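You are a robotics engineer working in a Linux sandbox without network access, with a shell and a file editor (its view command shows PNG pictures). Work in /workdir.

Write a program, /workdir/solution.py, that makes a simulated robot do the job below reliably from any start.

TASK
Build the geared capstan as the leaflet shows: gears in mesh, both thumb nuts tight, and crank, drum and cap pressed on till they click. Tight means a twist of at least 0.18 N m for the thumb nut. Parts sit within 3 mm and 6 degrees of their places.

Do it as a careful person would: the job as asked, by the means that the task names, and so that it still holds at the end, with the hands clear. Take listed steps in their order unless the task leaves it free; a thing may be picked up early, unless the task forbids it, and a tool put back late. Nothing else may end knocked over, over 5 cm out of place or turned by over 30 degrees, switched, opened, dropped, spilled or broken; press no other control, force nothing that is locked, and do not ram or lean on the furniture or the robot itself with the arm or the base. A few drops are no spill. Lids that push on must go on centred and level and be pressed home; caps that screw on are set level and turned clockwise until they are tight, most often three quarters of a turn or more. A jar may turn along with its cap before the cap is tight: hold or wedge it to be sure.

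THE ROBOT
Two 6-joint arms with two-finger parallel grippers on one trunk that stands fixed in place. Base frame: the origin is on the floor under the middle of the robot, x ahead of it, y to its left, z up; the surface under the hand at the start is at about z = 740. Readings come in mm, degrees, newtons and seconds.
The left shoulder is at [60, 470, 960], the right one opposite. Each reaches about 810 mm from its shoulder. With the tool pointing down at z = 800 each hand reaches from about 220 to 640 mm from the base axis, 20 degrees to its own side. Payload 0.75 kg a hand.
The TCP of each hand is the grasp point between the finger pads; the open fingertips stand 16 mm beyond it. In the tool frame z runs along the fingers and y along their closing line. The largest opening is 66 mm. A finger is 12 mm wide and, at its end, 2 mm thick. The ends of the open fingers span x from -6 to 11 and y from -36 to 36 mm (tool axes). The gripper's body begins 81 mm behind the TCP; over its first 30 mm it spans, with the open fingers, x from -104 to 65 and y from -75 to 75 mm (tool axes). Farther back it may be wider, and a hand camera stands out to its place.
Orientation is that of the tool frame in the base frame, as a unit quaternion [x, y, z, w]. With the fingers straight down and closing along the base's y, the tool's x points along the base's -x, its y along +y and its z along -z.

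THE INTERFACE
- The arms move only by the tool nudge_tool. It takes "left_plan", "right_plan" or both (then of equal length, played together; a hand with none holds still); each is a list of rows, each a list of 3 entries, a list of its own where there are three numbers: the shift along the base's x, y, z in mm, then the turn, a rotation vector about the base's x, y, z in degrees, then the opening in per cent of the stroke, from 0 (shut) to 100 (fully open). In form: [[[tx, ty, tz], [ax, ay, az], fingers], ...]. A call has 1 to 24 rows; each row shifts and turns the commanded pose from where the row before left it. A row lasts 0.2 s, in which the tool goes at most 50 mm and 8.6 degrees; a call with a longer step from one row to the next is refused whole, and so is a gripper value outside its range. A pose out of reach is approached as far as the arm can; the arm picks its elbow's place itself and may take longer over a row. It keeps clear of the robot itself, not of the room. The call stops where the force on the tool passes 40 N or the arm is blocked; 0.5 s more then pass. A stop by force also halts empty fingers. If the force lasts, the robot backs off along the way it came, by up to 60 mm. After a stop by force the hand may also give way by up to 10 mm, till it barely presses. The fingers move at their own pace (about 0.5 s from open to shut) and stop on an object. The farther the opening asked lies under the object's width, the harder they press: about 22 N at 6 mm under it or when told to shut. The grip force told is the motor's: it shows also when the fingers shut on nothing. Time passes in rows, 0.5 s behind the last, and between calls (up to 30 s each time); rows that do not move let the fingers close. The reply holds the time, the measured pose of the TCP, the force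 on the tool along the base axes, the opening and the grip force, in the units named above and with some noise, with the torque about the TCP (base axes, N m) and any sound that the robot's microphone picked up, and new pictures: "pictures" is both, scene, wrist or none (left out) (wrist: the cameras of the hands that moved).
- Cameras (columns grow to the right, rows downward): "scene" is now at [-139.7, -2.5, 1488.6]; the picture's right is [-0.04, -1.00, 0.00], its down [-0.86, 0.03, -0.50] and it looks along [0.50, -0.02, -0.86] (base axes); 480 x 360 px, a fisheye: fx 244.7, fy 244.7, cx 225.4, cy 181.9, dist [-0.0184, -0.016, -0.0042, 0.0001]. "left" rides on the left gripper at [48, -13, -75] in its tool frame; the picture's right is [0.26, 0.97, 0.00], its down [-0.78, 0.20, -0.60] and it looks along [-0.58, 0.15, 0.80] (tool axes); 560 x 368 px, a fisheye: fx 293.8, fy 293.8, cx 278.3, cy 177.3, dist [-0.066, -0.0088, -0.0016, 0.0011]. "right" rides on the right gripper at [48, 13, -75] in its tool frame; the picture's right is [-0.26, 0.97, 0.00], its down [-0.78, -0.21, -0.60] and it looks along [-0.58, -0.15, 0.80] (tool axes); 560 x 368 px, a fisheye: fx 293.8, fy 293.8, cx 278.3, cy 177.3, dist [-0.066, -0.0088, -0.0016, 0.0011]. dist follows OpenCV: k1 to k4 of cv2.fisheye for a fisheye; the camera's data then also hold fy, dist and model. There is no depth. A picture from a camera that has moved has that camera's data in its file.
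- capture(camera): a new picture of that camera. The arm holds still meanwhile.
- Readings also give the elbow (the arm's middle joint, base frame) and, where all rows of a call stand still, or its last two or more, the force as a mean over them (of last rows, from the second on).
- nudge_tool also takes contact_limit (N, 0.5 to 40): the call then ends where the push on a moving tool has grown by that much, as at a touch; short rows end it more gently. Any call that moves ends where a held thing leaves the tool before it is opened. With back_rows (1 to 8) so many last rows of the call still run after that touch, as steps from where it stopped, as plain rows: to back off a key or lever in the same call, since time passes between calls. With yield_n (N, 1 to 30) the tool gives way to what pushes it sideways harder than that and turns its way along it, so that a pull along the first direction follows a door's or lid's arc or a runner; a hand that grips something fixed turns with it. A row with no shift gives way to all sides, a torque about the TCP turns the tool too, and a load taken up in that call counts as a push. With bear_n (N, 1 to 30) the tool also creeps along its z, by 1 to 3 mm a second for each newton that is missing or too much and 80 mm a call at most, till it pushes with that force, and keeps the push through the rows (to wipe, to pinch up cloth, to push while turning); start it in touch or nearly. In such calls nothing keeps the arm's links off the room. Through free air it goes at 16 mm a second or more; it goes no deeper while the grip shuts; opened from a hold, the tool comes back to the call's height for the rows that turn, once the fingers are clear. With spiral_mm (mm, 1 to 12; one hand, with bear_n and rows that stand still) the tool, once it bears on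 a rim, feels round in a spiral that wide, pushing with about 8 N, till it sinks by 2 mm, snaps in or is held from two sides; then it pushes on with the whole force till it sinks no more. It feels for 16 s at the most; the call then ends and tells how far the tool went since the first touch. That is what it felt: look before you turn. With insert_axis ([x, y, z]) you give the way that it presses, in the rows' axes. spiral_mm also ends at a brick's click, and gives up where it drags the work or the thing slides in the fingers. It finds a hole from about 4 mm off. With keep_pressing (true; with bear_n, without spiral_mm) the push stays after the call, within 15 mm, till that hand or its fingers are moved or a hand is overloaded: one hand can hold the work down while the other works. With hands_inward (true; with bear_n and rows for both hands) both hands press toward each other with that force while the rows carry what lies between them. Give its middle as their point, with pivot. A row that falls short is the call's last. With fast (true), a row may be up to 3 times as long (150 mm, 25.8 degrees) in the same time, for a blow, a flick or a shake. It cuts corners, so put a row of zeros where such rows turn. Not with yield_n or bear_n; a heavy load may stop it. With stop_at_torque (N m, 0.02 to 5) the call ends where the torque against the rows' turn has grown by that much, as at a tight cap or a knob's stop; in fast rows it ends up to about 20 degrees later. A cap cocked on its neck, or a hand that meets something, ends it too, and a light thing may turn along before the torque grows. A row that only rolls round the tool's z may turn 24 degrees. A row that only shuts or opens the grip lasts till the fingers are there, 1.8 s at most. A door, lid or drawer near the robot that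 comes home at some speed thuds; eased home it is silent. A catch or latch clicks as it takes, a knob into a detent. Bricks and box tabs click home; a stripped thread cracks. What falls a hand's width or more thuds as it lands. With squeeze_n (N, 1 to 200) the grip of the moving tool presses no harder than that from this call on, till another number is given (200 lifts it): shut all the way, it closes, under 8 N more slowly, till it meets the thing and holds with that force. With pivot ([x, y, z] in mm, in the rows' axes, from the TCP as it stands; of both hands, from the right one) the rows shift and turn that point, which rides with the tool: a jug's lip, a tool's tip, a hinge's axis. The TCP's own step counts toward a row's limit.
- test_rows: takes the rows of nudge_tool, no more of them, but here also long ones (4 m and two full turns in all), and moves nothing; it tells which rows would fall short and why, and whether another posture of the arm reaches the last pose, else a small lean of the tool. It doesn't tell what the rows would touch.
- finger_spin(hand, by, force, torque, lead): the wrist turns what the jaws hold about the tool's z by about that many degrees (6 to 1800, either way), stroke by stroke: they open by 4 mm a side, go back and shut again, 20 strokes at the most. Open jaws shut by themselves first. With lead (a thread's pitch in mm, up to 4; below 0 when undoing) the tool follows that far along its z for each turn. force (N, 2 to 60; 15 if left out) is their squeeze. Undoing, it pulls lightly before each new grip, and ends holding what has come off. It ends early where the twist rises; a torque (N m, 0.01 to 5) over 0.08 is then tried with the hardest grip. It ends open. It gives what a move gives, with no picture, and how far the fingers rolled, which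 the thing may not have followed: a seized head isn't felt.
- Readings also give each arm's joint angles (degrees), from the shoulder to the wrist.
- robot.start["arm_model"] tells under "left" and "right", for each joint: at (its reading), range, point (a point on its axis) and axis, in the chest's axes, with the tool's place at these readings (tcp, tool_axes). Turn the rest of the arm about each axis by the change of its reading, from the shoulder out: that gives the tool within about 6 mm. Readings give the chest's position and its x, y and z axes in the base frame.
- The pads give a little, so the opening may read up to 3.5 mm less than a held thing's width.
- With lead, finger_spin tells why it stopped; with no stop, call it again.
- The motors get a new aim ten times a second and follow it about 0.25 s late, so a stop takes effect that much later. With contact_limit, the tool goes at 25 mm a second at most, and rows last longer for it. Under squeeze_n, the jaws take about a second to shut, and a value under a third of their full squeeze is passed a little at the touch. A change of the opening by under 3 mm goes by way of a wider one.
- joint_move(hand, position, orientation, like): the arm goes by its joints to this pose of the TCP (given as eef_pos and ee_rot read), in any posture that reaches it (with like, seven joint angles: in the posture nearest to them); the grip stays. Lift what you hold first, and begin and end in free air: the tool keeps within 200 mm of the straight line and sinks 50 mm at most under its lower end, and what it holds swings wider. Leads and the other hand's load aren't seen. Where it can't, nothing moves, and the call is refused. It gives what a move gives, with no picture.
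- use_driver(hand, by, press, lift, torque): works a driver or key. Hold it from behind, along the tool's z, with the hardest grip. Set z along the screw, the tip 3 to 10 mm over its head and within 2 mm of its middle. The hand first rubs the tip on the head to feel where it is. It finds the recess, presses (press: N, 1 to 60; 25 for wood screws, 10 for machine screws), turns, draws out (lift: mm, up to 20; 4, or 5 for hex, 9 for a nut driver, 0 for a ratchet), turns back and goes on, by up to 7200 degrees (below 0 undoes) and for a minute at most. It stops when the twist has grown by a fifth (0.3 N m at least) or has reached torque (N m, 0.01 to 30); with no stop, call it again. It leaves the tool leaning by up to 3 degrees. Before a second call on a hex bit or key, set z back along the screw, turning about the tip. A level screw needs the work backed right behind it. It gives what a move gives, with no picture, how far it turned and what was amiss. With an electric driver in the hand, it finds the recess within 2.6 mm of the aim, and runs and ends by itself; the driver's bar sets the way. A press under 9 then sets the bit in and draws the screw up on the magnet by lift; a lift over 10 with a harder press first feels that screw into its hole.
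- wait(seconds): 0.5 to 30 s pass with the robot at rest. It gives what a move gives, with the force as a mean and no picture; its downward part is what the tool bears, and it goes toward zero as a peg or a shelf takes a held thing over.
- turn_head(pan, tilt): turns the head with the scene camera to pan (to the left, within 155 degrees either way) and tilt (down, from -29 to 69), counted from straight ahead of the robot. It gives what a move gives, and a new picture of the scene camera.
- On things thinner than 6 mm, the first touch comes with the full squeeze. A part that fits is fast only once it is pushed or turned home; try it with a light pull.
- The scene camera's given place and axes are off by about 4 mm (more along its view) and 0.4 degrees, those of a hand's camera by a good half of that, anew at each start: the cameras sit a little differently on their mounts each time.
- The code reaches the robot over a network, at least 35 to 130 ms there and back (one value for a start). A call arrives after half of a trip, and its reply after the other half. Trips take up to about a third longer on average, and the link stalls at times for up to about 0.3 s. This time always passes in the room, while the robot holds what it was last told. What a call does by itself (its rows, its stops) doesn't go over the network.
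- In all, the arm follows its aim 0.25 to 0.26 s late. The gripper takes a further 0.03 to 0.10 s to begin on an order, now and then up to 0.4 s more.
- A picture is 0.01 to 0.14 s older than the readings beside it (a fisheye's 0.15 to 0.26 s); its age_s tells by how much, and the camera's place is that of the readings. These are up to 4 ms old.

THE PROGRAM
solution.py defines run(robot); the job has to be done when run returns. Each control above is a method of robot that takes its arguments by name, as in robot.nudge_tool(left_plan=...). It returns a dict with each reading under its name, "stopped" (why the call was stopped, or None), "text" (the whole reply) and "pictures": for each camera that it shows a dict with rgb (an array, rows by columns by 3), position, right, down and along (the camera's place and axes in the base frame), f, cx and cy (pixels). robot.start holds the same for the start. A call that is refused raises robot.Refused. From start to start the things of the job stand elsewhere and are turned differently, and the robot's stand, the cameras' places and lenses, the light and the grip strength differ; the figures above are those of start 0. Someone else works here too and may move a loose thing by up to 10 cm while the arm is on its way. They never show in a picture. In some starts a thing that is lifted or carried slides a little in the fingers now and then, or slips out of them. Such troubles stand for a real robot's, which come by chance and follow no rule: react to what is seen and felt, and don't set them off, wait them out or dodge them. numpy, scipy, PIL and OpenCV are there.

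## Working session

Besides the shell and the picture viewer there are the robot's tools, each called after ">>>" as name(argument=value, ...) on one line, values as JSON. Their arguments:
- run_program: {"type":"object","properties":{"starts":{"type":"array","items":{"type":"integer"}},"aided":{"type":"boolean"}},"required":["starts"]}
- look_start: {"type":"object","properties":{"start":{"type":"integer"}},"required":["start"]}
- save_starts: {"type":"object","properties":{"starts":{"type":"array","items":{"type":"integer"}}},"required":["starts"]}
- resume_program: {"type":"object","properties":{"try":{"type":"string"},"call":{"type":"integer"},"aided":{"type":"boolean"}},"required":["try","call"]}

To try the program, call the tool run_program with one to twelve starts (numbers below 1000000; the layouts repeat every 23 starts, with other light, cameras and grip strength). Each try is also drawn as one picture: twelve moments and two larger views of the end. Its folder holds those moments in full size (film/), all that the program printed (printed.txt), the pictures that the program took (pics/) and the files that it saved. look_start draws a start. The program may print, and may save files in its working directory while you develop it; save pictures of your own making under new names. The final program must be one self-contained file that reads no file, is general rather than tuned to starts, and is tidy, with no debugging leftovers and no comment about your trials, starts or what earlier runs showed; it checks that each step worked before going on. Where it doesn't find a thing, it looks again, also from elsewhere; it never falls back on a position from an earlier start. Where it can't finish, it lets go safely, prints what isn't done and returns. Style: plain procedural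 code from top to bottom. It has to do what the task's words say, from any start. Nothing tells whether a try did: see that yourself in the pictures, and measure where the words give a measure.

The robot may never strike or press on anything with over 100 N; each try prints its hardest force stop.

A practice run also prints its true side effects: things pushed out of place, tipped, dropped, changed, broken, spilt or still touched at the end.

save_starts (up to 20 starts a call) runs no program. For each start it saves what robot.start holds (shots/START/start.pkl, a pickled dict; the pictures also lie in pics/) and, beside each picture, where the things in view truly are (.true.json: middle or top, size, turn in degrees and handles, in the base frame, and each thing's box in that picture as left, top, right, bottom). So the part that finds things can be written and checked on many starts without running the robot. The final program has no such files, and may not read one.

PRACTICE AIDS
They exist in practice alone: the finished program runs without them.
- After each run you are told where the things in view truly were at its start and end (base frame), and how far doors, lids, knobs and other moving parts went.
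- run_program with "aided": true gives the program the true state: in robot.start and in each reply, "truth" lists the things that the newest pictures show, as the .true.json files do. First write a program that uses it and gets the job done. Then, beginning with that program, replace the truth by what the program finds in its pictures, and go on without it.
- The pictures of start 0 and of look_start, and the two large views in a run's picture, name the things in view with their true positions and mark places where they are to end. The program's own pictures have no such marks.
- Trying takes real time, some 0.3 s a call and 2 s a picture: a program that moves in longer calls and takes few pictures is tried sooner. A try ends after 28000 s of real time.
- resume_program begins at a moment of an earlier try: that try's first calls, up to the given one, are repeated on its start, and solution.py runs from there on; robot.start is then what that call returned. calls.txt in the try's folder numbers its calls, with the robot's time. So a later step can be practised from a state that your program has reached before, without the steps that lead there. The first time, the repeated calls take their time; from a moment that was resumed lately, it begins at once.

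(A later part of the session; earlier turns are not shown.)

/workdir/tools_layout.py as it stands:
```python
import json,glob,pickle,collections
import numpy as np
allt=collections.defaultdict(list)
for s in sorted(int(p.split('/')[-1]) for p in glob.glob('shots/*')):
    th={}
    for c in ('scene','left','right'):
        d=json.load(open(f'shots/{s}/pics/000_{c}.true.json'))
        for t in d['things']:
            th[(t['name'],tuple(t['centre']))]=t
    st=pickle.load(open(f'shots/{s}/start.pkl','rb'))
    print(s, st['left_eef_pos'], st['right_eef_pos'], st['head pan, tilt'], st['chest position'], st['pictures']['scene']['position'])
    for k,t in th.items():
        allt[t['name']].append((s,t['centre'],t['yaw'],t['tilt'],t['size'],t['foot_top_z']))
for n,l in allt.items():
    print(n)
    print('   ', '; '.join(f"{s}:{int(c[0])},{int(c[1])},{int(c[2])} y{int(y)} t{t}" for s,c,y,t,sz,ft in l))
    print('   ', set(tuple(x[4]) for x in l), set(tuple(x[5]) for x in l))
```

```bash
mkdir -p /workdir/dev && cd /workdir && mv tools_layout.py dev/ && cat > dev/explib.py <<'E'
import numpy as np, pickle, time, os
from scipy.spatial.transform import Rotation as Rot
DOWN = np.array([[-1.,0,0],[0,1,0],[0,0,-1]])
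S = {}
LOG = []
def rv(v): return Rot.from_rotvec(np.radians(v)).as_matrix()
def init(robot):
    S['robot']=robot; S['r']=robot.start
    for h in ('left','right'):
        S[h]=dict(p=np.array(robot.start[h+'_eef_pos'],float), R=Rot.from_quat(robot.start[h+'_ee_rot']).as_matrix(), g=min(100,robot.start[h+'_width']/66*100))
def pose(h):
    r=S['r']; return np.array(r[h+'_eef_pos'],float), Rot.from_quat(r[h+'_ee_rot']).as_matrix()
def keep(r,tag=''):
    S['r']=r
    LOG.append((tag,r))
    return r
def rows_to(h,p,R,g=None,step=40,astep=8,n=None):
    c=S[h]
    d=np.array(p,float)-c['p']; a=np.degrees(Rot.from_matrix(R@c['R'].T).as_rotvec())
    n=n or max(1,int(np.ceil(max(np.linalg.norm(d)/step,np.linalg.norm(a)/astep))))
    if g is not None: c['g']=g
    c['p']=np.array(p,float); c['R']=R
    return [[(d/n).tolist(),(a/n).tolist(),float(c['g'])] for _ in range(n)]
def go(h,p=None,R=None,g=None,pic=None,still=0,tag='',step=40,n=None,**kw):
    c=S[h]
    rows=rows_to(h,c['p'] if p is None else p,c['R'] if R is None else R,g,step=step,n=n)
    rows+= [[[0,0,0],[0,0,0],float(c['g'])]]*still
    while rows:
        part,rows=rows[:24],rows[24:]
        k=dict(kw)
        if pic and not rows: k['pictures']=pic
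        r=keep(S['robot'].nudge_tool(**{h+'_plan':part},**k),tag)
    pm,Rm=pose(h)
    print(tag,h,'t',r['clock'],'cmd',np.round(c['p'],1),'err',np.round(pm-c['p'],1),'aerr',np.round(np.degrees(Rot.from_matrix(Rm@c['R'].T).as_rotvec()),1),'F',r[h+'_wrist_force'],'M',r[h+'_moment'],'w',r[h+'_width'],r[h+'_grip_force'],r['stopped'])
    return r
def snap(h,tag=''):
    r=S['robot'].capture(camera=h)
    LOG.append((tag,r)); return r
def dump(name='log.pkl'):
    pickle.dump(LOG,open(name,'wb'))
E
cat > dev/exp1.py <<'E'
def run(robot):
    init(robot)
    print(os.getcwd(), os.listdir('.'))
    r=go('right',[250,-350,1050],DOWN)
    r=go('left',[250,400,1050],DOWN,still=2)
    print(r['text'])
    r=keep(robot.turn_head(pan=5,tilt=48),'head'); print(r['text'])
    R=rv([0,-35,0])@DOWN
    for y in (290,160,30):
        for z in (960,860):
            go('left',[590,y,z],R,still=3,pic='wrist',tag='leaf')
    r=snap('left'); print(r.keys(), r['text'])
    go('left',[450,160,950],R,still=3,pic='wrist',tag='leaf')
    go('left',[440,100,900],DOWN,still=3,pic='wrist',tag='plate')
    go('left',[440,100,850],DOWN,still=3,pic='wrist',tag='plate')
    dump()
E
cat dev/explib.py dev/exp1.py > solution.py
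```

```text
(no output)
```

>>> run_program(starts=[0], aided=true)

```text
start 0: the program ran to its end; ended at 24 s after 13 calls; force stops 0; side effects: none; picture: runs/004_start0/film.png
truly, at the start (base frame, mm): drive pinion middle [499.0, 296.0, 766.0], turned 101.0 degrees; double gear middle [560.0, 74.0, 750.0], turned -122.0 degrees; double gear middle [338.0, -184.0, 750.0], turned -10.0 degrees; output gear middle [654.0, -129.0, 755.0], turned -44.0 degrees; short spacer middle [427.0, 482.0, 745.0], turned 41.0 degrees; long spacer middle [592.0, 168.0, 751.0], turned -11.0 degrees; bridge pillar middle [531.0, 165.0, 757.0], turned 109.0 degrees; bridge pillar middle [420.0, 258.0, 757.0], turned 25.0 degrees; bridge bar middle [290.0, 131.0, 744.0], turned -64.0 degrees; thumb nut middle [501.0, -101.0, 747.0], turned 5.0 degrees; thumb nut middle [390.0, -53.0, 747.0], turned 23.0 degrees; hand crank middle [557.0, -9.0, 754.0], turned 88.0 degrees; capstan drum middle [427.0, -213.0, 763.0], turned -134.0 degrees; drum cap middle [281.0, -68.0, 748.0], turned -72.0 degrees; capstan bedplate middle [445.0, 100.0, 775.0], turned -90.0 degrees; capstan leaflet middle [724.0, 166.0, 873.0], turned -87.0 degrees
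truly, at the end (base frame, mm): double gear middle [560.0, 74.0, 750.0], turned -122.0 degrees; double gear middle [338.0, -184.0, 750.0], turned -10.0 degrees; output gear middle [654.0, -129.0, 755.0], turned -44.0 degrees; short spacer middle [427.0, 482.0, 745.0], turned 41.0 degrees; long spacer middle [592.0, 168.0, 751.0], turned -11.0 degrees; bridge pillar middle [531.0, 165.0, 757.0], turned 109.0 degrees; bridge pillar middle [420.0, 258.0, 757.0], turned 25.0 degrees; bridge bar middle [290.0, 131.0, 744.0], turned -64.0 degrees; thumb nut middle [501.0, -101.0, 747.0], turned 5.0 degrees; thumb nut middle [390.0, -53.0, 747.0], turned 23.0 degrees; hand crank middle [557.0, -9.0, 754.0], turned 88.0 degrees; capstan drum middle [427.0, -213.0, 763.0], turned -134.0 degrees; drum cap middle [281.0, -68.0, 748.0], turned -72.0 degrees; capstan bedplate middle [445.0, 100.0, 775.0], turned -90.0 degrees; capstan leaflet middle [724.0, 166.0, 873.0], turned -87.0 degrees; launch motor middle [270.0, -361.0, 750.0], turned -96.0 degrees
_ee_rot: [0.0, 1.0, 0.007, 0.001]
right_wrist_force: [2.9, 3.0, 2.7]
right_mean force: [3.8, 3.54, 2.68]
right_moment: [-0.04, 0.0, -0.1]
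right_width: 66.0
right_grip_force: 0.1
right_joint angles: [31.9, -25.8, 0.0, 115.8, 0.7, 89.6, 31.8]
right_elbow: [-5.0, -510.9, 1256.0]
left joints allow a turn about the tool's z of: [190.0, -150.0]
chest position: [0.0, -0.1, 960.1]
chest axes: [[1.0, 0.0, 0.0], [0.0, 1.0, 0.0], [0.0, 0.0, 1.0]]
head pan, tilt: [-2.1, 59.9]
clock: 5.7
left_eef_pos: [252.5, 396.7, 1056.5]
left_ee_rot: [-0.001, 1.0, -0.004, 0.004]
left_wrist_force: [4.3, -3.3, 3.2]
left_moment: [-0.01, -0.11, 0.13]
left_width: 66.0
left_grip_force: 0.1
left_joint angles: [20.5, -29.5, 0.0, 118.4, 0.4, 90.6, 20.5]
left_elbow: [-30.1, 503.0, 1250.0]
right_eef_pos: [249.5, -349.6, 1056.2]
right_ee_rot: [0.0, 1.0, 0.007, 0.0]
right_wrist_force: [3.1, 3.1, 3.2]
right_moment: [-0.03, -0.02, -0.07]
right_width: 66.0
right_grip_force: 0.1
right_joint angles: [31.8, -25.8, 0.0, 115.8, 0.7, 89.6, 31.8]
right_elbow: [-5.0, -510.9, 1256.0]
chest position: [0.0, -0.1, 960.1]
chest axes: [[1.0, 0.0, 0.0], [0.0, 1.0, 0.0], [0.0, 0.0, 1.0]]
head pan, tilt: [5.0, 48.1]
leaf left t 8.9 cmd [590. 290. 960.] err [-2.7  2.3 -2.4] aerr [ 0.   0.6 -0.5] F [-10.2, 4.8, -1.0] M [0.05, 0.0, -0.09] w 66.0 0.0 None
leaf left t 10.7 cmd [590. 290. 860.] err [-0.4  0.7  4.8] aerr [-0.3 -0.2 -0.6] F [2.4, -1.2, 5.1] M [0.09, 0.13, 0.02] w 66.0 0.1 None
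leaf left t 12.9 cmd [590. 160. 960.] err [-3.5  0.5 -3.5] aerr [ 0.4  0.4 -0.5] F [-11.1, 8.7, -1.5] M [0.01, -0.12, -0.07] w 66.0 0.0 None
leaf left t 14.6 cmd [590. 160. 860.] err [-0.4 -1.9  2.5] aerr [-0.3 -0.2 -0.6] F [2.0, -1.6, 3.6] M [0.1, 0.14, 0.04] w 66.0 0.1 None
leaf left t 16.3 cmd [590.  30. 960.] err [ -1.2  23.2 -20.8] aerr [ 0.2  0.3 -0.3] F [-4.7, 4.8, 1.9] M [-0.08, -0.15, 0.09] w 66.0 0.1 None
leaf left t 18.1 cmd [590.  30. 860.] err [ -3.4  24.9 -20.8] aerr [ 0.3  0.3 -0.5] F [5.4, -5.6, 2.0] M [0.08, 0.17, 0.02] w 66.0 0.0 None
dict_keys(['stopped', 'text', 'taken', 'truth', 'pictures']) taken
leaf left t 20.6 cmd [450. 160. 950.] err [  1.   25.6 -21.2] aerr [ 0.6  0.4 -0.2] F [9.4, -6.7, -1.1] M [0.08, 0.09, 0.01] w 66.0 0.0 None
plate left t 22.8 cmd [440. 100. 900.] err [ -6.  24. -17.] aerr [ 0.1  0.  -0.2] F [-9.8, 8.9, -0.8] M [-0.03, -0.16, 0.07] w 66.0 0.0 None
plate left t 24.3 cmd [440. 100. 850.] err [ -2.9  21.2 -13.1] aerr [-0.5 -0.5 -0.2] F [1.2, -1.9, 4.1] M [0.14, 0.06, 0.03] w 66.0 0.1 None
```

```bash
cd /workdir; ls -R runs/004_start0 | head -80; head -30 runs/004_start0/printed.txt | cut -c1-300; cat runs/004_start0/calls.txt | cut -c1-200
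```

```text
runs/004_start0:
calls.txt
film
film.png
log.pkl
pics
printed.txt
solution.py

runs/004_start0/film:
00_0s.png
01_0s.png
02_6s.png
03_6s.png
04_13s.png
05_13s.png
06_18s.png
07_18s.png
08_24s.png
09_24s.png
10_24s.png
11_24s.png

runs/004_start0/pics:
000_left.json
000_left.png
000_right.json
000_right.png
000_scene.json
000_scene.png
003_scene.json
003_scene.png
004_left.json
004_left.png
005_left.json
005_left.png
006_left.json
006_left.png
008_left.json
008_left.png
009_left.json
009_left.png
010_left.json
010_left.png
012_left.json
012_left.png
013_left.json
013_left.png
014_left.json
014_left.png
015_left.json
015_left.png
/workdir/runs/004_start0 ['.link', 'solution.py', 'printed.txt', 'pics']
 right t 2.0 cmd [ 250. -350. 1050.] err [0.3 0.8 6.7] aerr [ 0.8 -0.2  0. ] F [3.3, 3.7, 2.8] M [-0.11, 0.07, -0.11] w 66.0 0.1 None
 left t 4.5 cmd [ 250.  400. 1050.] err [ 2.6 -3.4  6.7] aerr [-0.5 -0.5  0.1] F [4.4, -3.1, 3.0] M [0.01, -0.13, 0.1] w 66.0 0.0 None
clock: 4.5
left_eef_pos: [252.6, 396.6, 1056.7]
left_ee_rot: [-0.001, 1.0, -0.004, 0.004]
left_wrist_force: [4.4, -3.1, 3.0]
left_mean force: [4.59, -2.84, 3.6]
left_moment: [0.01, -0.13, 0.1]
left_width: 66.0
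left_grip_force: 0.0
left_joint angles: [20.5, -29.5, 0.0, 118.3, 0.4, 90.6, 20.6]
left_elbow: [-30.1, 503.0, 1250.0]
right_eef_pos: [249.6, -349.6, 1056.3]
right_ee_rot: [0.0, 1.0, 0.007, 0.001]
right_wrist_force: [2.9, 3.0, 2.7]
right_mean force: [3.8, 3.54, 2.68]
right_moment: [-0.04, 0.0, -0.1]
right_width: 66.0
right_grip_force: 0.1
right_joint angles: [31.9, -25.8, 0.0, 115.8, 0.7, 89.6, 31.8]
right_elbow: [-5.0, -510.9, 1256.0]
left joints allow a turn about the tool's z of: [190.0, -150.0]
chest position: [0.0, -0.1, 960.1]
chest axes: [[1.0, 0.0, 0.0], [0.0, 1.0, 0.0], [0.0, 0.0, 1.0]]
head pan, tilt: [-2.1, 59.9]
clock: 5.7
left_eef_pos: [252.5, 396.7, 1056.5]
left_ee_rot: [-0.001, 1.0, -0.004, 0.004]
left_wrist_force: [4.3, -3.3, 3.2]
1 2.0 s nudge_tool
2 4.5 s nudge_tool
3 5.7 s turn_head
4 8.9 s nudge_tool
5 10.7 s nudge_tool
6 12.9 s nudge_tool
7 14.6 s nudge_tool
8 16.3 s nudge_tool
9 18.1 s nudge_tool
10 18.2 s capture
11 20.6 s nudge_tool
12 22.8 s nudge_tool
13 24.3 s nudge_tool
```

View /workdir/runs/004_start0/film.png

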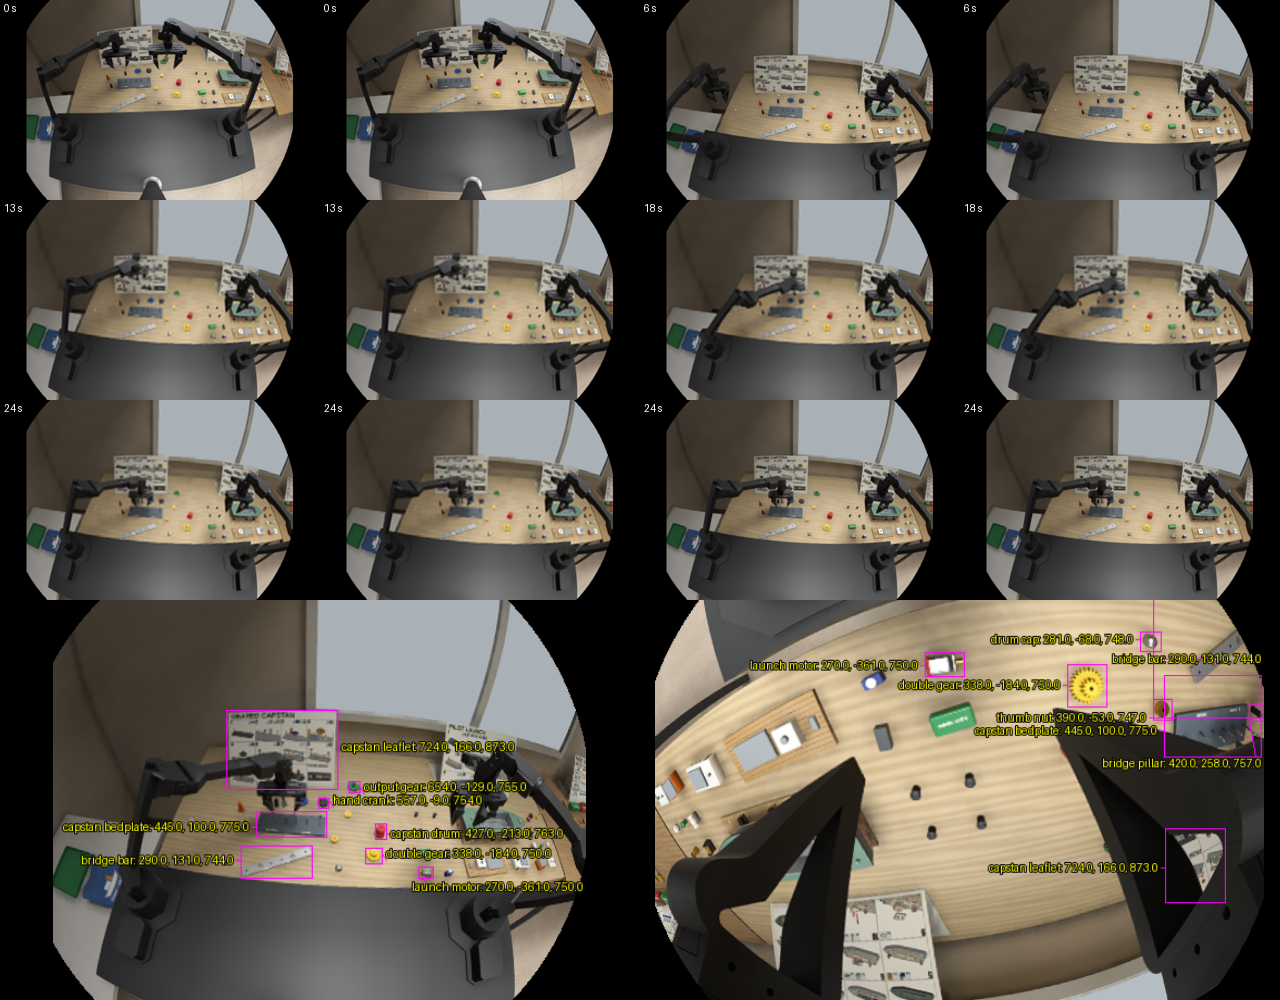

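```bash
cd /workdir; cat > dev/mont.py <<'E'
import sys,cv2,numpy as np
def mont(imgs,cols,scale=1,out='/workdir/dev/v.png',labels=None):
    ims=[]
    for k,i in enumerate(imgs):
        if isinstance(i,str): i=cv2.imread(i)
        i=cv2.resize(i,None,fx=scale,fy=scale,interpolation=cv2.INTER_CUBIC if scale>1 else cv2.INTER_AREA)
        if labels: cv2.putText(i,str(labels[k]),(4,14),0,0.45,(0,255,255),1,cv2.LINE_AA)
        ims.append(i)
    H=max(i.shape[0] for i in ims); W=max(i.shape[1] for i in ims)
    rows=(len(ims)+cols-1)//cols
    o=np.zeros((rows*H,cols*W,3),np.uint8)
    for k,i in enumerate(ims): o[k//cols*H:k//cols*H+i.shape[0],k%cols*W:k%cols*W+i.shape[1]]=i
    cv2.imwrite(out,o)
E
cd dev; python3 -c "
from mont import *
p='/workdir/runs/004_start0/pics/'
ims=[cv2.convertScaleAbs(cv2.rotate(cv2.imread(p+n+'_left.png'),cv2.ROTATE_180),alpha=1.6) for n in ('004','005','006','008','009','012')]
mont(ims,2,1.25)"
```

```text
(no output)
```

View /workdir/dev/v.png

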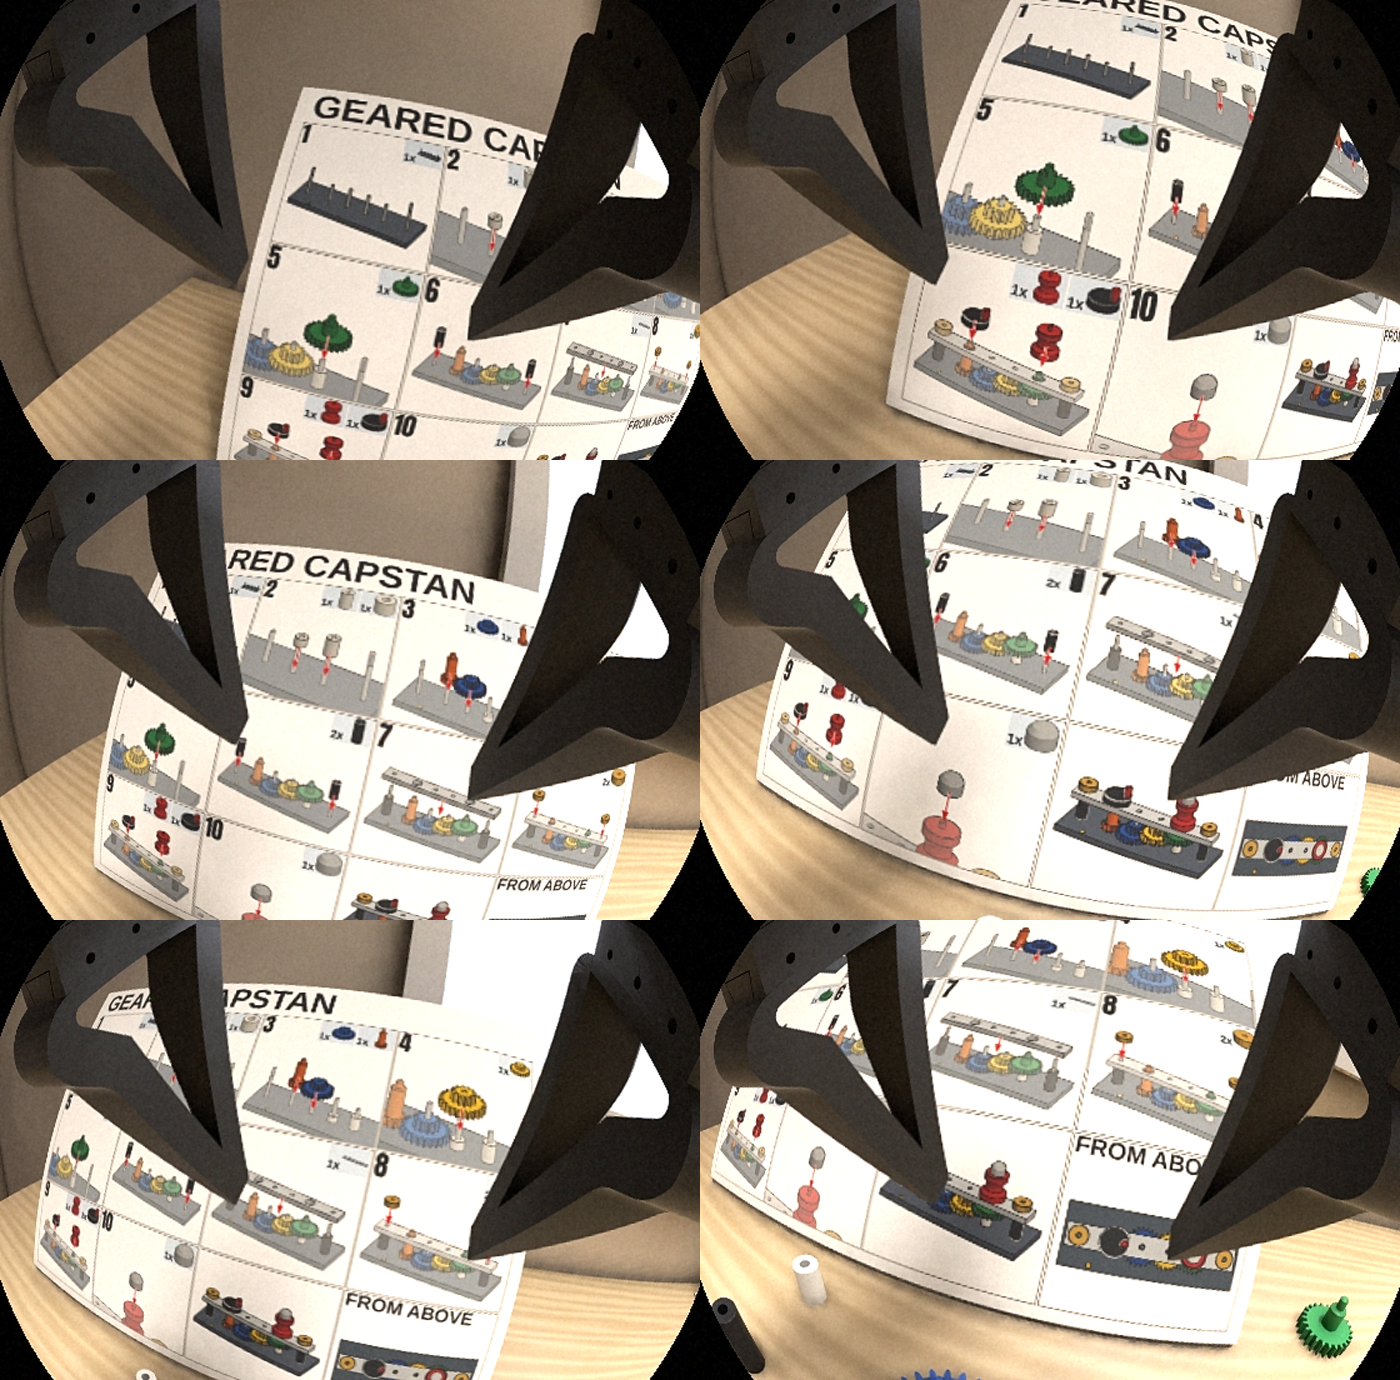

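```bash
cd /workdir/dev; python3 -c "
from mont import *
p='/workdir/runs/004_start0/pics/'
def g(n,x0,y0,w,h,a=1.3): return cv2.convertScaleAbs(cv2.rotate(cv2.imread(p+n+'_left.png'),cv2.ROTATE_180),alpha=a)[y0:y0+h,x0:x0+w]
ims=[g('004',220,90,140,120),g('006',185,90,140,120),g('009',190,50,140,120),g('008',290,60,140,120),g('008',275,225,140,120),g('012',280,185,140,120),g('012',180,40,140,120),g('005',155,210,140,120),g('008',175,70,140,120)]
mont(ims,3,3.3)
ims=[cv2.convertScaleAbs(cv2.rotate(cv2.imread(p+n+'_left.png'),cv2.ROTATE_180),alpha=1.5) for n in ('014','015')]
mont(ims,1,2,out='v2.png')
"
```

```text
(no output)
```

View /workdir/dev/v.png

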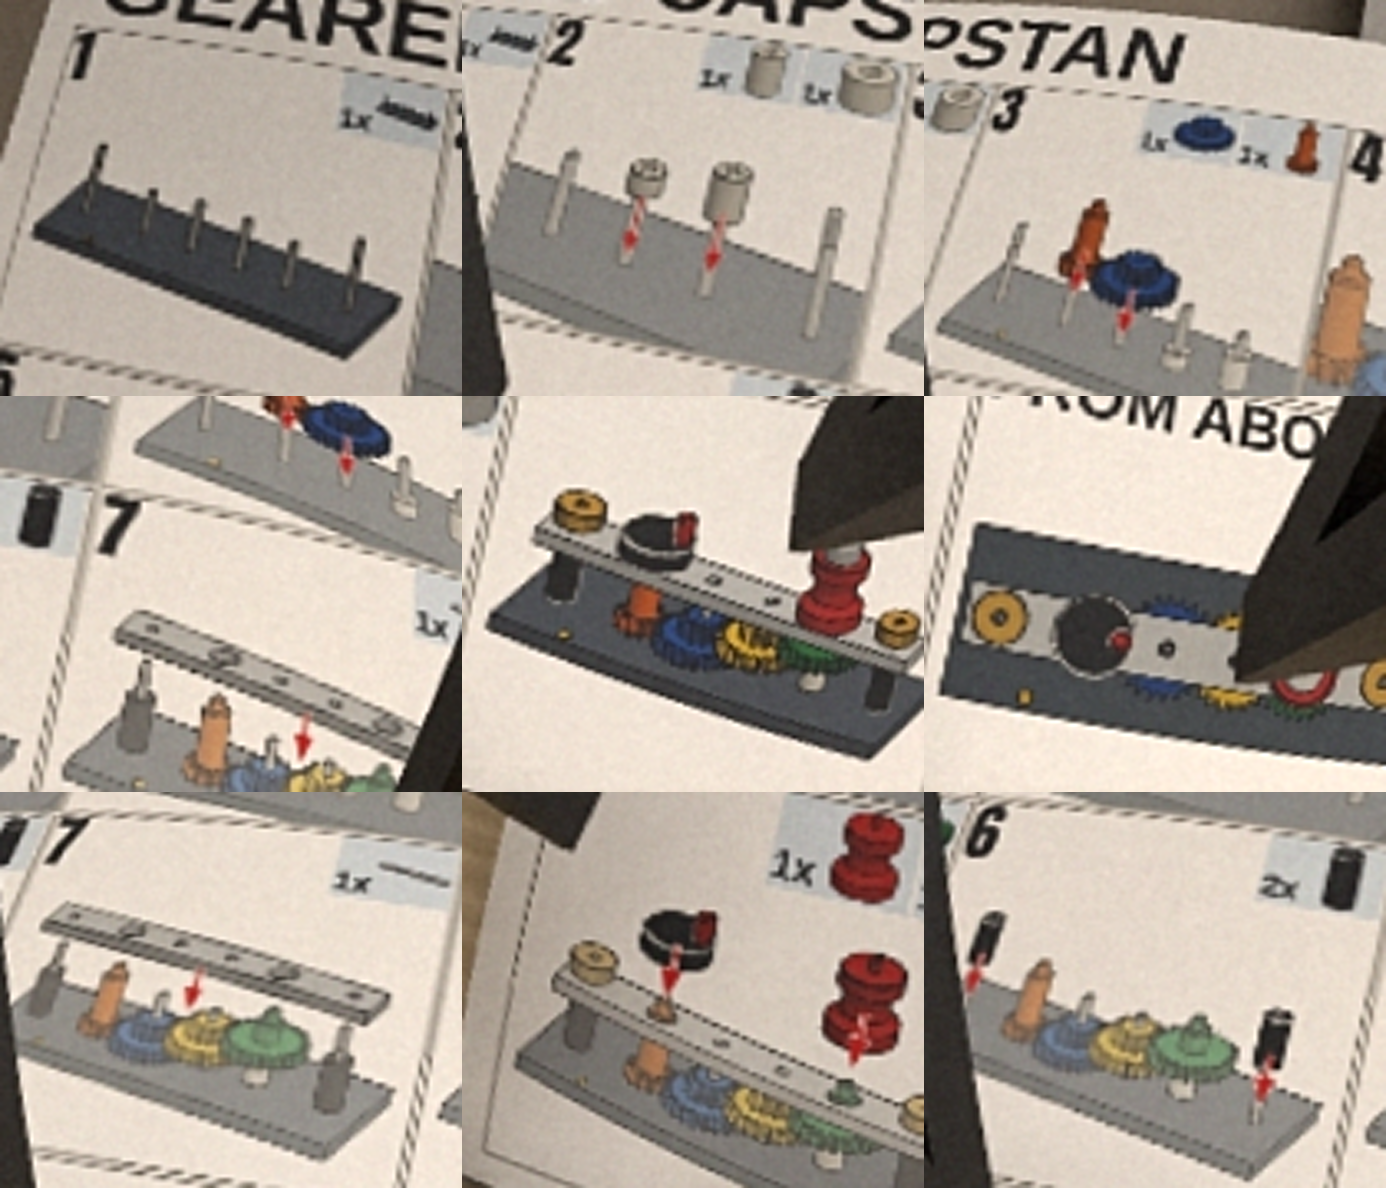

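View /workdir/dev/v2.png

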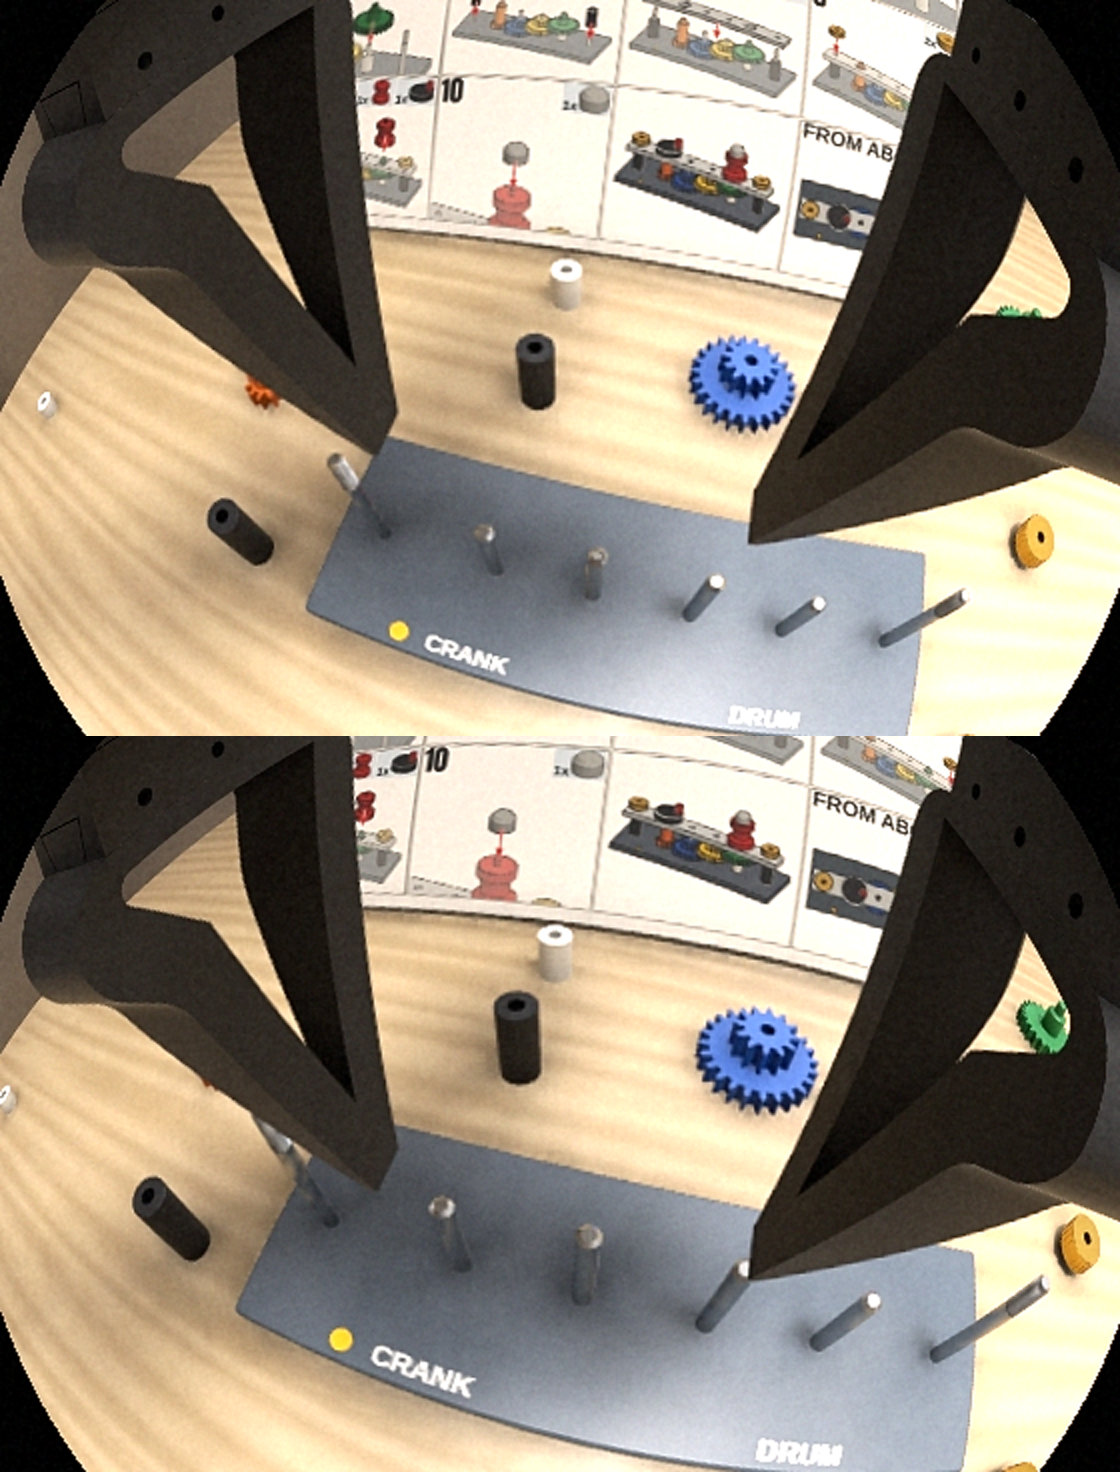

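```bash
cd /workdir/dev; python3 -c "
from mont import *
ims=[];lab=[]
for s in (1,2,3,4,5,6,7,8,9,10,11,12,13,14,15,16,17,18,19,20,21,22,46,47):
    c='left' if s%2 else 'right'
    ims.append(cv2.rotate(cv2.imread(f'../shots/{s}/pics/000_{c}.png'),cv2.ROTATE_180)); lab.append(f'{s}{c[0]}')
mont(ims,4,0.65,labels=lab)
"; python3 - <<'E'
import pickle
for s in (0,1,2,3,23,46):
    st=pickle.load(open(f'/workdir/shots/{s}/start.pkl','rb'))
    for c in ('left','right','scene'):
        p=st['pictures'][c]; print(s,c,p['f'],p['fy'],p['cx'],p['cy'],p['dist'],p['rgb'].shape)
E
```

```text
0 left 293.8 293.8 278.3 177.3 [-0.066  -0.0088 -0.0016  0.0011] (368, 560, 3)
0 right 293.8 293.8 278.3 177.3 [-0.066  -0.0088 -0.0016  0.0011] (368, 560, 3)
0 scene 244.7 244.7 225.4 181.9 [-0.0184 -0.016  -0.0042  0.0001] (360, 480, 3)
1 left 293.8 293.8 278.3 177.3 [-0.066  -0.0088 -0.0016  0.0011] (368, 560, 3)
1 right 293.8 293.8 278.3 177.3 [-0.066  -0.0088 -0.0016  0.0011] (368, 560, 3)
1 scene 244.7 244.7 225.4 181.9 [-0.0184 -0.016  -0.0042  0.0001] (360, 480, 3)
2 left 293.8 293.8 278.3 177.3 [-0.066  -0.0088 -0.0016  0.0011] (368, 560, 3)
2 right 293.8 293.8 278.3 177.3 [-0.066  -0.0088 -0.0016  0.0011] (368, 560, 3)
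2 scene 244.7 244.7 225.4 181.9 [-0.0184 -0.016  -0.0042  0.0001] (360, 480, 3)
3 left 293.8 293.8 278.3 177.3 [-0.066  -0.0088 -0.0016  0.0011] (368, 560, 3)
3 right 293.8 293.8 278.3 177.3 [-0.066  -0.0088 -0.0016  0.0011] (368, 560, 3)
3 scene 244.7 244.7 225.4 181.9 [-0.0184 -0.016  -0.0042  0.0001] (360, 480, 3)
23 left 293.8 293.8 278.3 177.3 [-0.066  -0.0088 -0.0016  0.0011] (368, 560, 3)
23 right 293.8 293.8 278.3 177.3 [-0.066  -0.0088 -0.0016  0.0011] (368, 560, 3)
23 scene 244.7 244.7 225.4 181.9 [-0.0184 -0.016  -0.0042  0.0001] (360, 480, 3)
46 left 293.8 293.8 278.3 177.3 [-0.066  -0.0088 -0.0016  0.0011] (368, 560, 3)
46 right 293.8 293.8 278.3 177.3 [-0.066  -0.0088 -0.0016  0.0011] (368, 560, 3)
46 scene 244.7 244.7 225.4 181.9 [-0.0184 -0.016  -0.0042  0.0001] (360, 480, 3)
```

View /workdir/dev/v.png

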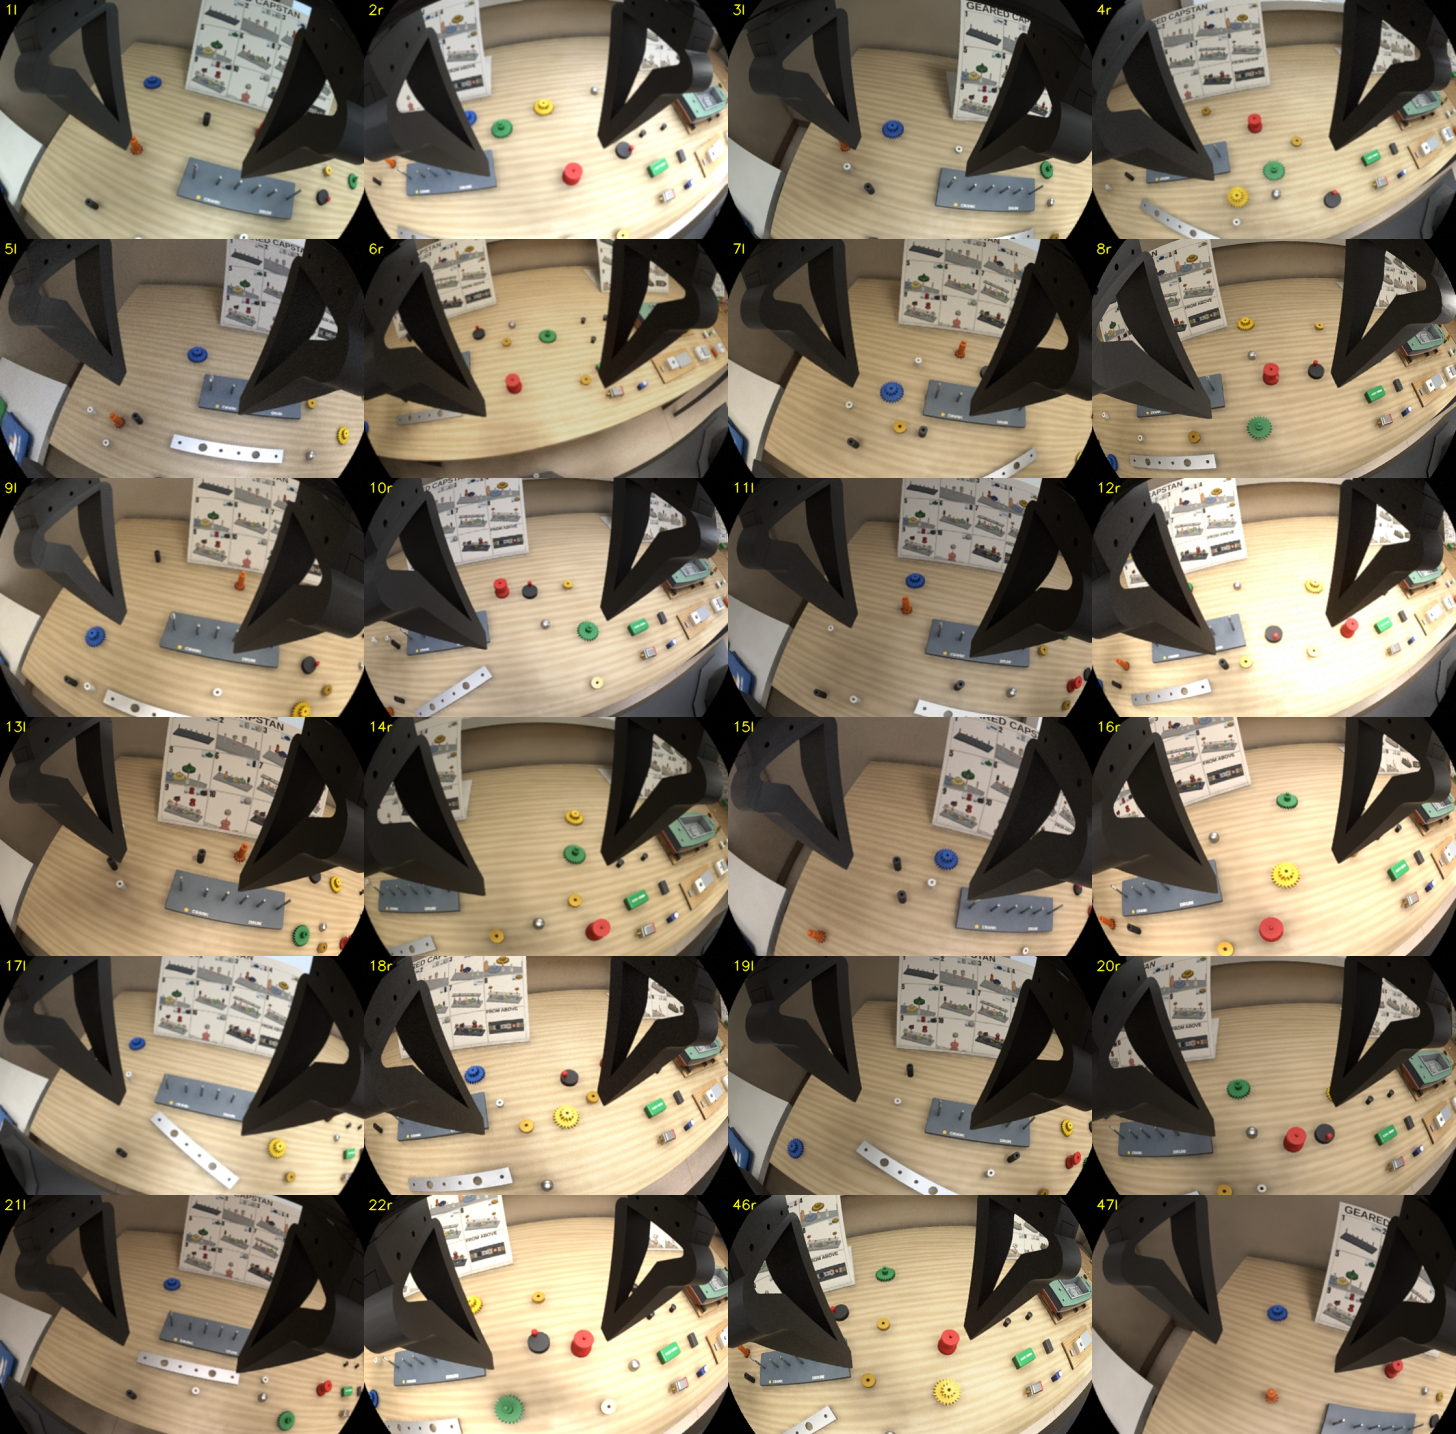

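```bash
cd /workdir/dev; cat > kin.py <<'E'
import numpy as np
from scipy.spatial.transform import Rotation as Rot
# nominal chain, zero pose derived from arm_model
def rotv(v):
    t=np.sqrt(v@v)
    if t<1e-12: return np.eye(3)
    k=v/t; K=np.array([[0,-k[2],k[1]],[k[2],0,-k[0]],[-k[1],k[0],0]])
    return np.eye(3)+np.sin(t)*K+(1-np.cos(t))*K@K
JJ=[0,1,3,4,5,6]
class Arm:
    def __init__(s,start,h):
        m=start['arm_model'][h]; c=np.array(start['chest position']); 
        s.at=np.radians(np.array(m['at'])[JJ]); s.pt=np.array(m['point'])[JJ]+c; s.ax=np.array(m['axis'])[JJ]
        s.ax/=np.linalg.norm(s.ax,axis=1)[:,None]
        s.tcp=np.array(m['tcp'])+c; s.R=Rot.from_matrix(np.array(m['tool_axes']).T).as_matrix()
        s.rng=np.radians(np.array(m['range'])[JJ])
    def fk(s,q,full=False):
        R=np.eye(3); t=np.zeros(3); P=[];A=[]
        for i in range(6):
            p=R@s.pt[i]+t; a=R@s.ax[i]; P.append(p);A.append(a)
            Q=rotv(a*(q[i]-s.at[i])); R=Q@R; t=Q@(t-p)+p
        p=R@s.tcp+t; R=R@s.R
        if full: return p,R,np.array(P),np.array(A)
        return p,R
    def jac(s,q):
        p,R,P,A=s.fk(q,True)
        return np.vstack([np.cross(A,p-P).T,A.T])
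    def ik(s,p,R,q=None,it=50):
        q=(s.at if q is None else q).copy()
        W=np.array([1,1,1,200,200,200.])
        for _ in range(it):
            p0,R0=s.fk(q); e=np.r_[p-p0,Rot.from_matrix(R@R0.T).as_rotvec()]*W
            if np.abs(e).max()<1e-3: break
            J=s.jac(q)*W[:,None]
            d=np.linalg.solve(J.T@J+25*np.eye(6),J.T@e); d*=min(1,0.3/np.abs(d).max())
            q=np.clip(q+d,s.rng[:,0],s.rng[:,1])
        return q,np.linalg.norm(e)
E
python3 - <<'E'
import pickle,numpy as np
from kin import *
np.set_printoptions(precision=2,suppress=True,linewidth=150)
st=pickle.load(open('../shots/0/start.pkl','rb'))
for h in ('left','right'):
    a=Arm(st,h)
    p,R,P,A=a.fk(np.zeros(6),True); print(p,'\n',R,'\n',P,'\n',A)
a=Arm(st,'left')
D=np.diag([-1.,1,-1])
for xy in ((445,100),(445,46),(445,20),(445,0),(495,0),(545,100)):
    for z in (770,810,860):
        q,e=a.ik(np.r_[xy,z],D,it=300); print(xy,z,np.degrees(q),round(e,1))
L=pickle.load(open('../runs/004_start0/log.pkl','rb'))
for t,r in L:
    if 'left_eef_pos' in r:
        q=np.radians(np.array(r['left_joint angles'])[JJ]); print(a.fk(q)[0]-r['left_eef_pos'],np.degrees(q))
E
```

```text
[ 119.38  469.95 1759.86] 
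 [[ 1.  0. -0.]
 [-0.  1. -0.]
 [ 0.  0.  1.]] 
 [[  60.    469.9   912.1 ]
 [  60.    469.9   960.1 ]
 [ 119.53  469.87 1260.09]
 [ 119.54  469.91 1460.08]
 [ 119.5   469.97 1560.1 ]
 [ 119.47  469.88 1664.83]] 
 [[ 0.  0. -1.]
 [ 0.  1.  0.]
 [ 0.  1.  0.]
 [ 0. -0. -1.]
 [-0.  1.  0.]
 [-0.  0. -1.]]
[ 119.44 -470.14 1759.79] 
 [[ 1. -0. -0.]
 [ 0.  1. -0.]
 [ 0.  0.  1.]] 
 [[  60.   -470.1   912.1 ]
 [  60.   -470.1   960.1 ]
 [ 119.6  -470.11 1260.11]
 [ 119.61 -470.09 1460.07]
 [ 119.62 -470.08 1560.05]
 [ 119.57 -470.1  1664.77]] 
 [[ 0.  0.  1.]
 [-0.  1.  0.]
 [-0.  1.  0.]
 [ 0. -0.  1.]
 [-0.  1.  0.]
 [-0. -0.  1.]]
(445, 100) 770 [43.85 49.86 67.58  0.04 62.59 43.79] 0.0
(445, 100) 810 [43.85 46.02 66.69  0.04 67.32 43.79] 0.0
(445, 100) 860 [43.85 42.19 63.81  0.04 74.04 43.8 ] 0.0
(445, 46) 770 [47.75 58.99 49.26  0.04 71.79 47.69] 0.0
(445, 46) 810 [47.75 55.6  48.04  0.04 76.39 47.69] 0.0
(445, 46) 860 [47.75 52.71 43.95  0.04 83.37 47.7 ] 0.0
(445, 20) 770 [49.44 65.82 35.51  0.04 78.7  49.39] 0.0
(445, 20) 810 [49.44 62.88 33.65  0.04 83.5  49.39] 0.0
(445, 20) 860 [49.44 61.71 26.41  0.04 91.91 49.39] 0.0
(445, 0) 770 [50.67 70.   19.78  0.04 86.77 50.62] 69.6
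(445, 0) 810 [ 50.67  70.     2.     0.04 100.45  50.63] 95.5
(445, 0) 860 [50.67 70.    9.57  0.04 99.97 50.63] 12.7
(495, 0) 770 [47.21 66.18 19.19  0.04 86.28 47.16] 142.8
(495, 0) 810 [47.21 63.9  19.19  0.03 89.64 47.16] 100.5
(495, 0) 860 [47.21 70.    8.08  0.03 99.33 47.16] 40.8
(545, 100) 770 [ 37.33  70.     2.     0.03 104.13  37.29] 131.2
(545, 100) 810 [37.33 70.    5.25  0.03 97.81 37.29] 96.1
(545, 100) 860 [37.33 70.   10.16  0.03 99.45 37.29] 14.6
[0.42 0.3  0.21] [44.  21.2 76.4  0.  83.7 43.8]
[ 0.1  -0.14  0.38] [ 20.5 -29.5 118.3   0.4  90.6  20.6]
[-0.12 -0.12  0.06] [ 20.5 -29.5 118.4   0.4  90.6  20.5]
[0.25 0.15 1.04] [ 23.1  21.6  86.6 -19.4  41.2  33.9]
[0.28 0.56 0.31] [ 23.1  29.5  93.5 -28.8  26.9  45.1]
[0.18 0.22 0.58] [ 36.8  34.9  64.8 -24.8  54.1  46.2]
[-0.38  0.09 -0.52] [ 36.8  41.4  72.2 -30.8  41.2  55.2]
[ 0.3   0.45 -0.39] [ 45.1  63.8  13.9 -24.5  77.6  44.8]
[0.54 0.08 0.56] [ 45.1  60.4  39.7 -28.6  57.3  55.4]
[ 0.04 -0.14  0.93] [ 45.8  14.7 103.3 -37.   43.   68.8]
[-0.15 -0.16 -0.18] [42.8 35.5 71.4  0.  73.2 42.6]
[-0.17 -0.22  0.15] [42.8 39.2 74.   0.  66.2 42.6]
```

```bash
cd /workdir; cat > dev/exp2.py <<'E'
def tool(yaw=0,tilt=0):
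    return rv([0,0,yaw])@rv([0,-tilt,0])@DOWN
def run(robot):
    init(robot)
    T={}
    def upd(r):
        tr=r.get('truth')
        if tr is None: return
        if isinstance(tr,dict): tr=tr.get('things',tr)
        for t in tr: T[(t['name'],round(t['centre'][0]/20),round(t['centre'][1]/20))]=t
    print(type(robot.start['truth']), str(robot.start['truth'])[:300])
    go('right',[250,-350,1050],DOWN)
    for p,y,t in [([440,100,900],0,0),([440,170,860],0,0),([440,50,860],0,0),([460,100,850],-45,0),([440,130,840],-90,0),([440,100,850],45,0),
                  ([430,110,840],0,25),([430,170,850],-30,30),([450,50,850],-50,30),([350,200,900],0,0),([300,300,950],-30,0),([500,250,880],-60,0),([480,100,920],-135,0),([440,100,900],90,0),([440,100,900],0,0)]:
        go('left',p,tool(y,t),still=2,pic='wrist',tag='plate')
    def visit(h,name,xy,top,views):
        go(h,[xy[0],xy[1],900],tool(views[0][0],views[0][1]))
        for y,t,dz in views:
            go(h,[xy[0],xy[1],top+dz],tool(y,t),still=2,pic='wrist',tag=name)
        go(h,[xy[0],xy[1],900])
    visit('left','blue',(384,366),761,[(0,0,25),(0,25,15)])
    visit('left','long',(274,324),762,[(0,0,25),(-90,25,15)])
    visit('left','pillar',(265,369),774,[(0,0,15),(60,25,10)])
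    visit('left','short',(339,94),751,[(-45,0,25),(-90,20,25)])
    visit('left','bar',(271,171),749,[(0,0,70),(-90,0,30),(-20,20,40)])
    visit('left','pinion',(599,80),793,[(-36,30,15),(-20,35,5)])
    go('left',[300,300,1000],DOWN)
    visit('right','yellow',(309,-92),761,[(45,0,25),(90,20,20)])
    visit('right','nut',(355,-164),754,[(45,0,25),(45,25,15)])
    visit('right','crank',(416,-103),769,[(45,0,25),(0,25,15)])
    visit('right','green',(544,-83),771,[(45,15,25),(70,30,15)])
    visit('right','drum',(536,-160),786,[(30,0,25),(0,30,5)])
    visit('right','cap',(418,-331),756,[(30,0,25),(-90,20,25)])
    # gripper seen from the other hand
    go('right',[300,-200,1000],DOWN)
    go('left',[330,100,950],tool(0,0))
    go('right',[330,-130,1020],tool(90,55),still=2,pic='wrist',tag='grip')
    go('left',[330,100,950],tool(-90,0),still=2)
    snap('right','grip')
    go('left',[330,100,950],tool(90,0),g=0,still=4,pic='wrist',tag='closed')
    snap('right','grip')
    dump()
E
cat dev/explib.py dev/exp2.py > solution.py
```

```text
(no output)
```

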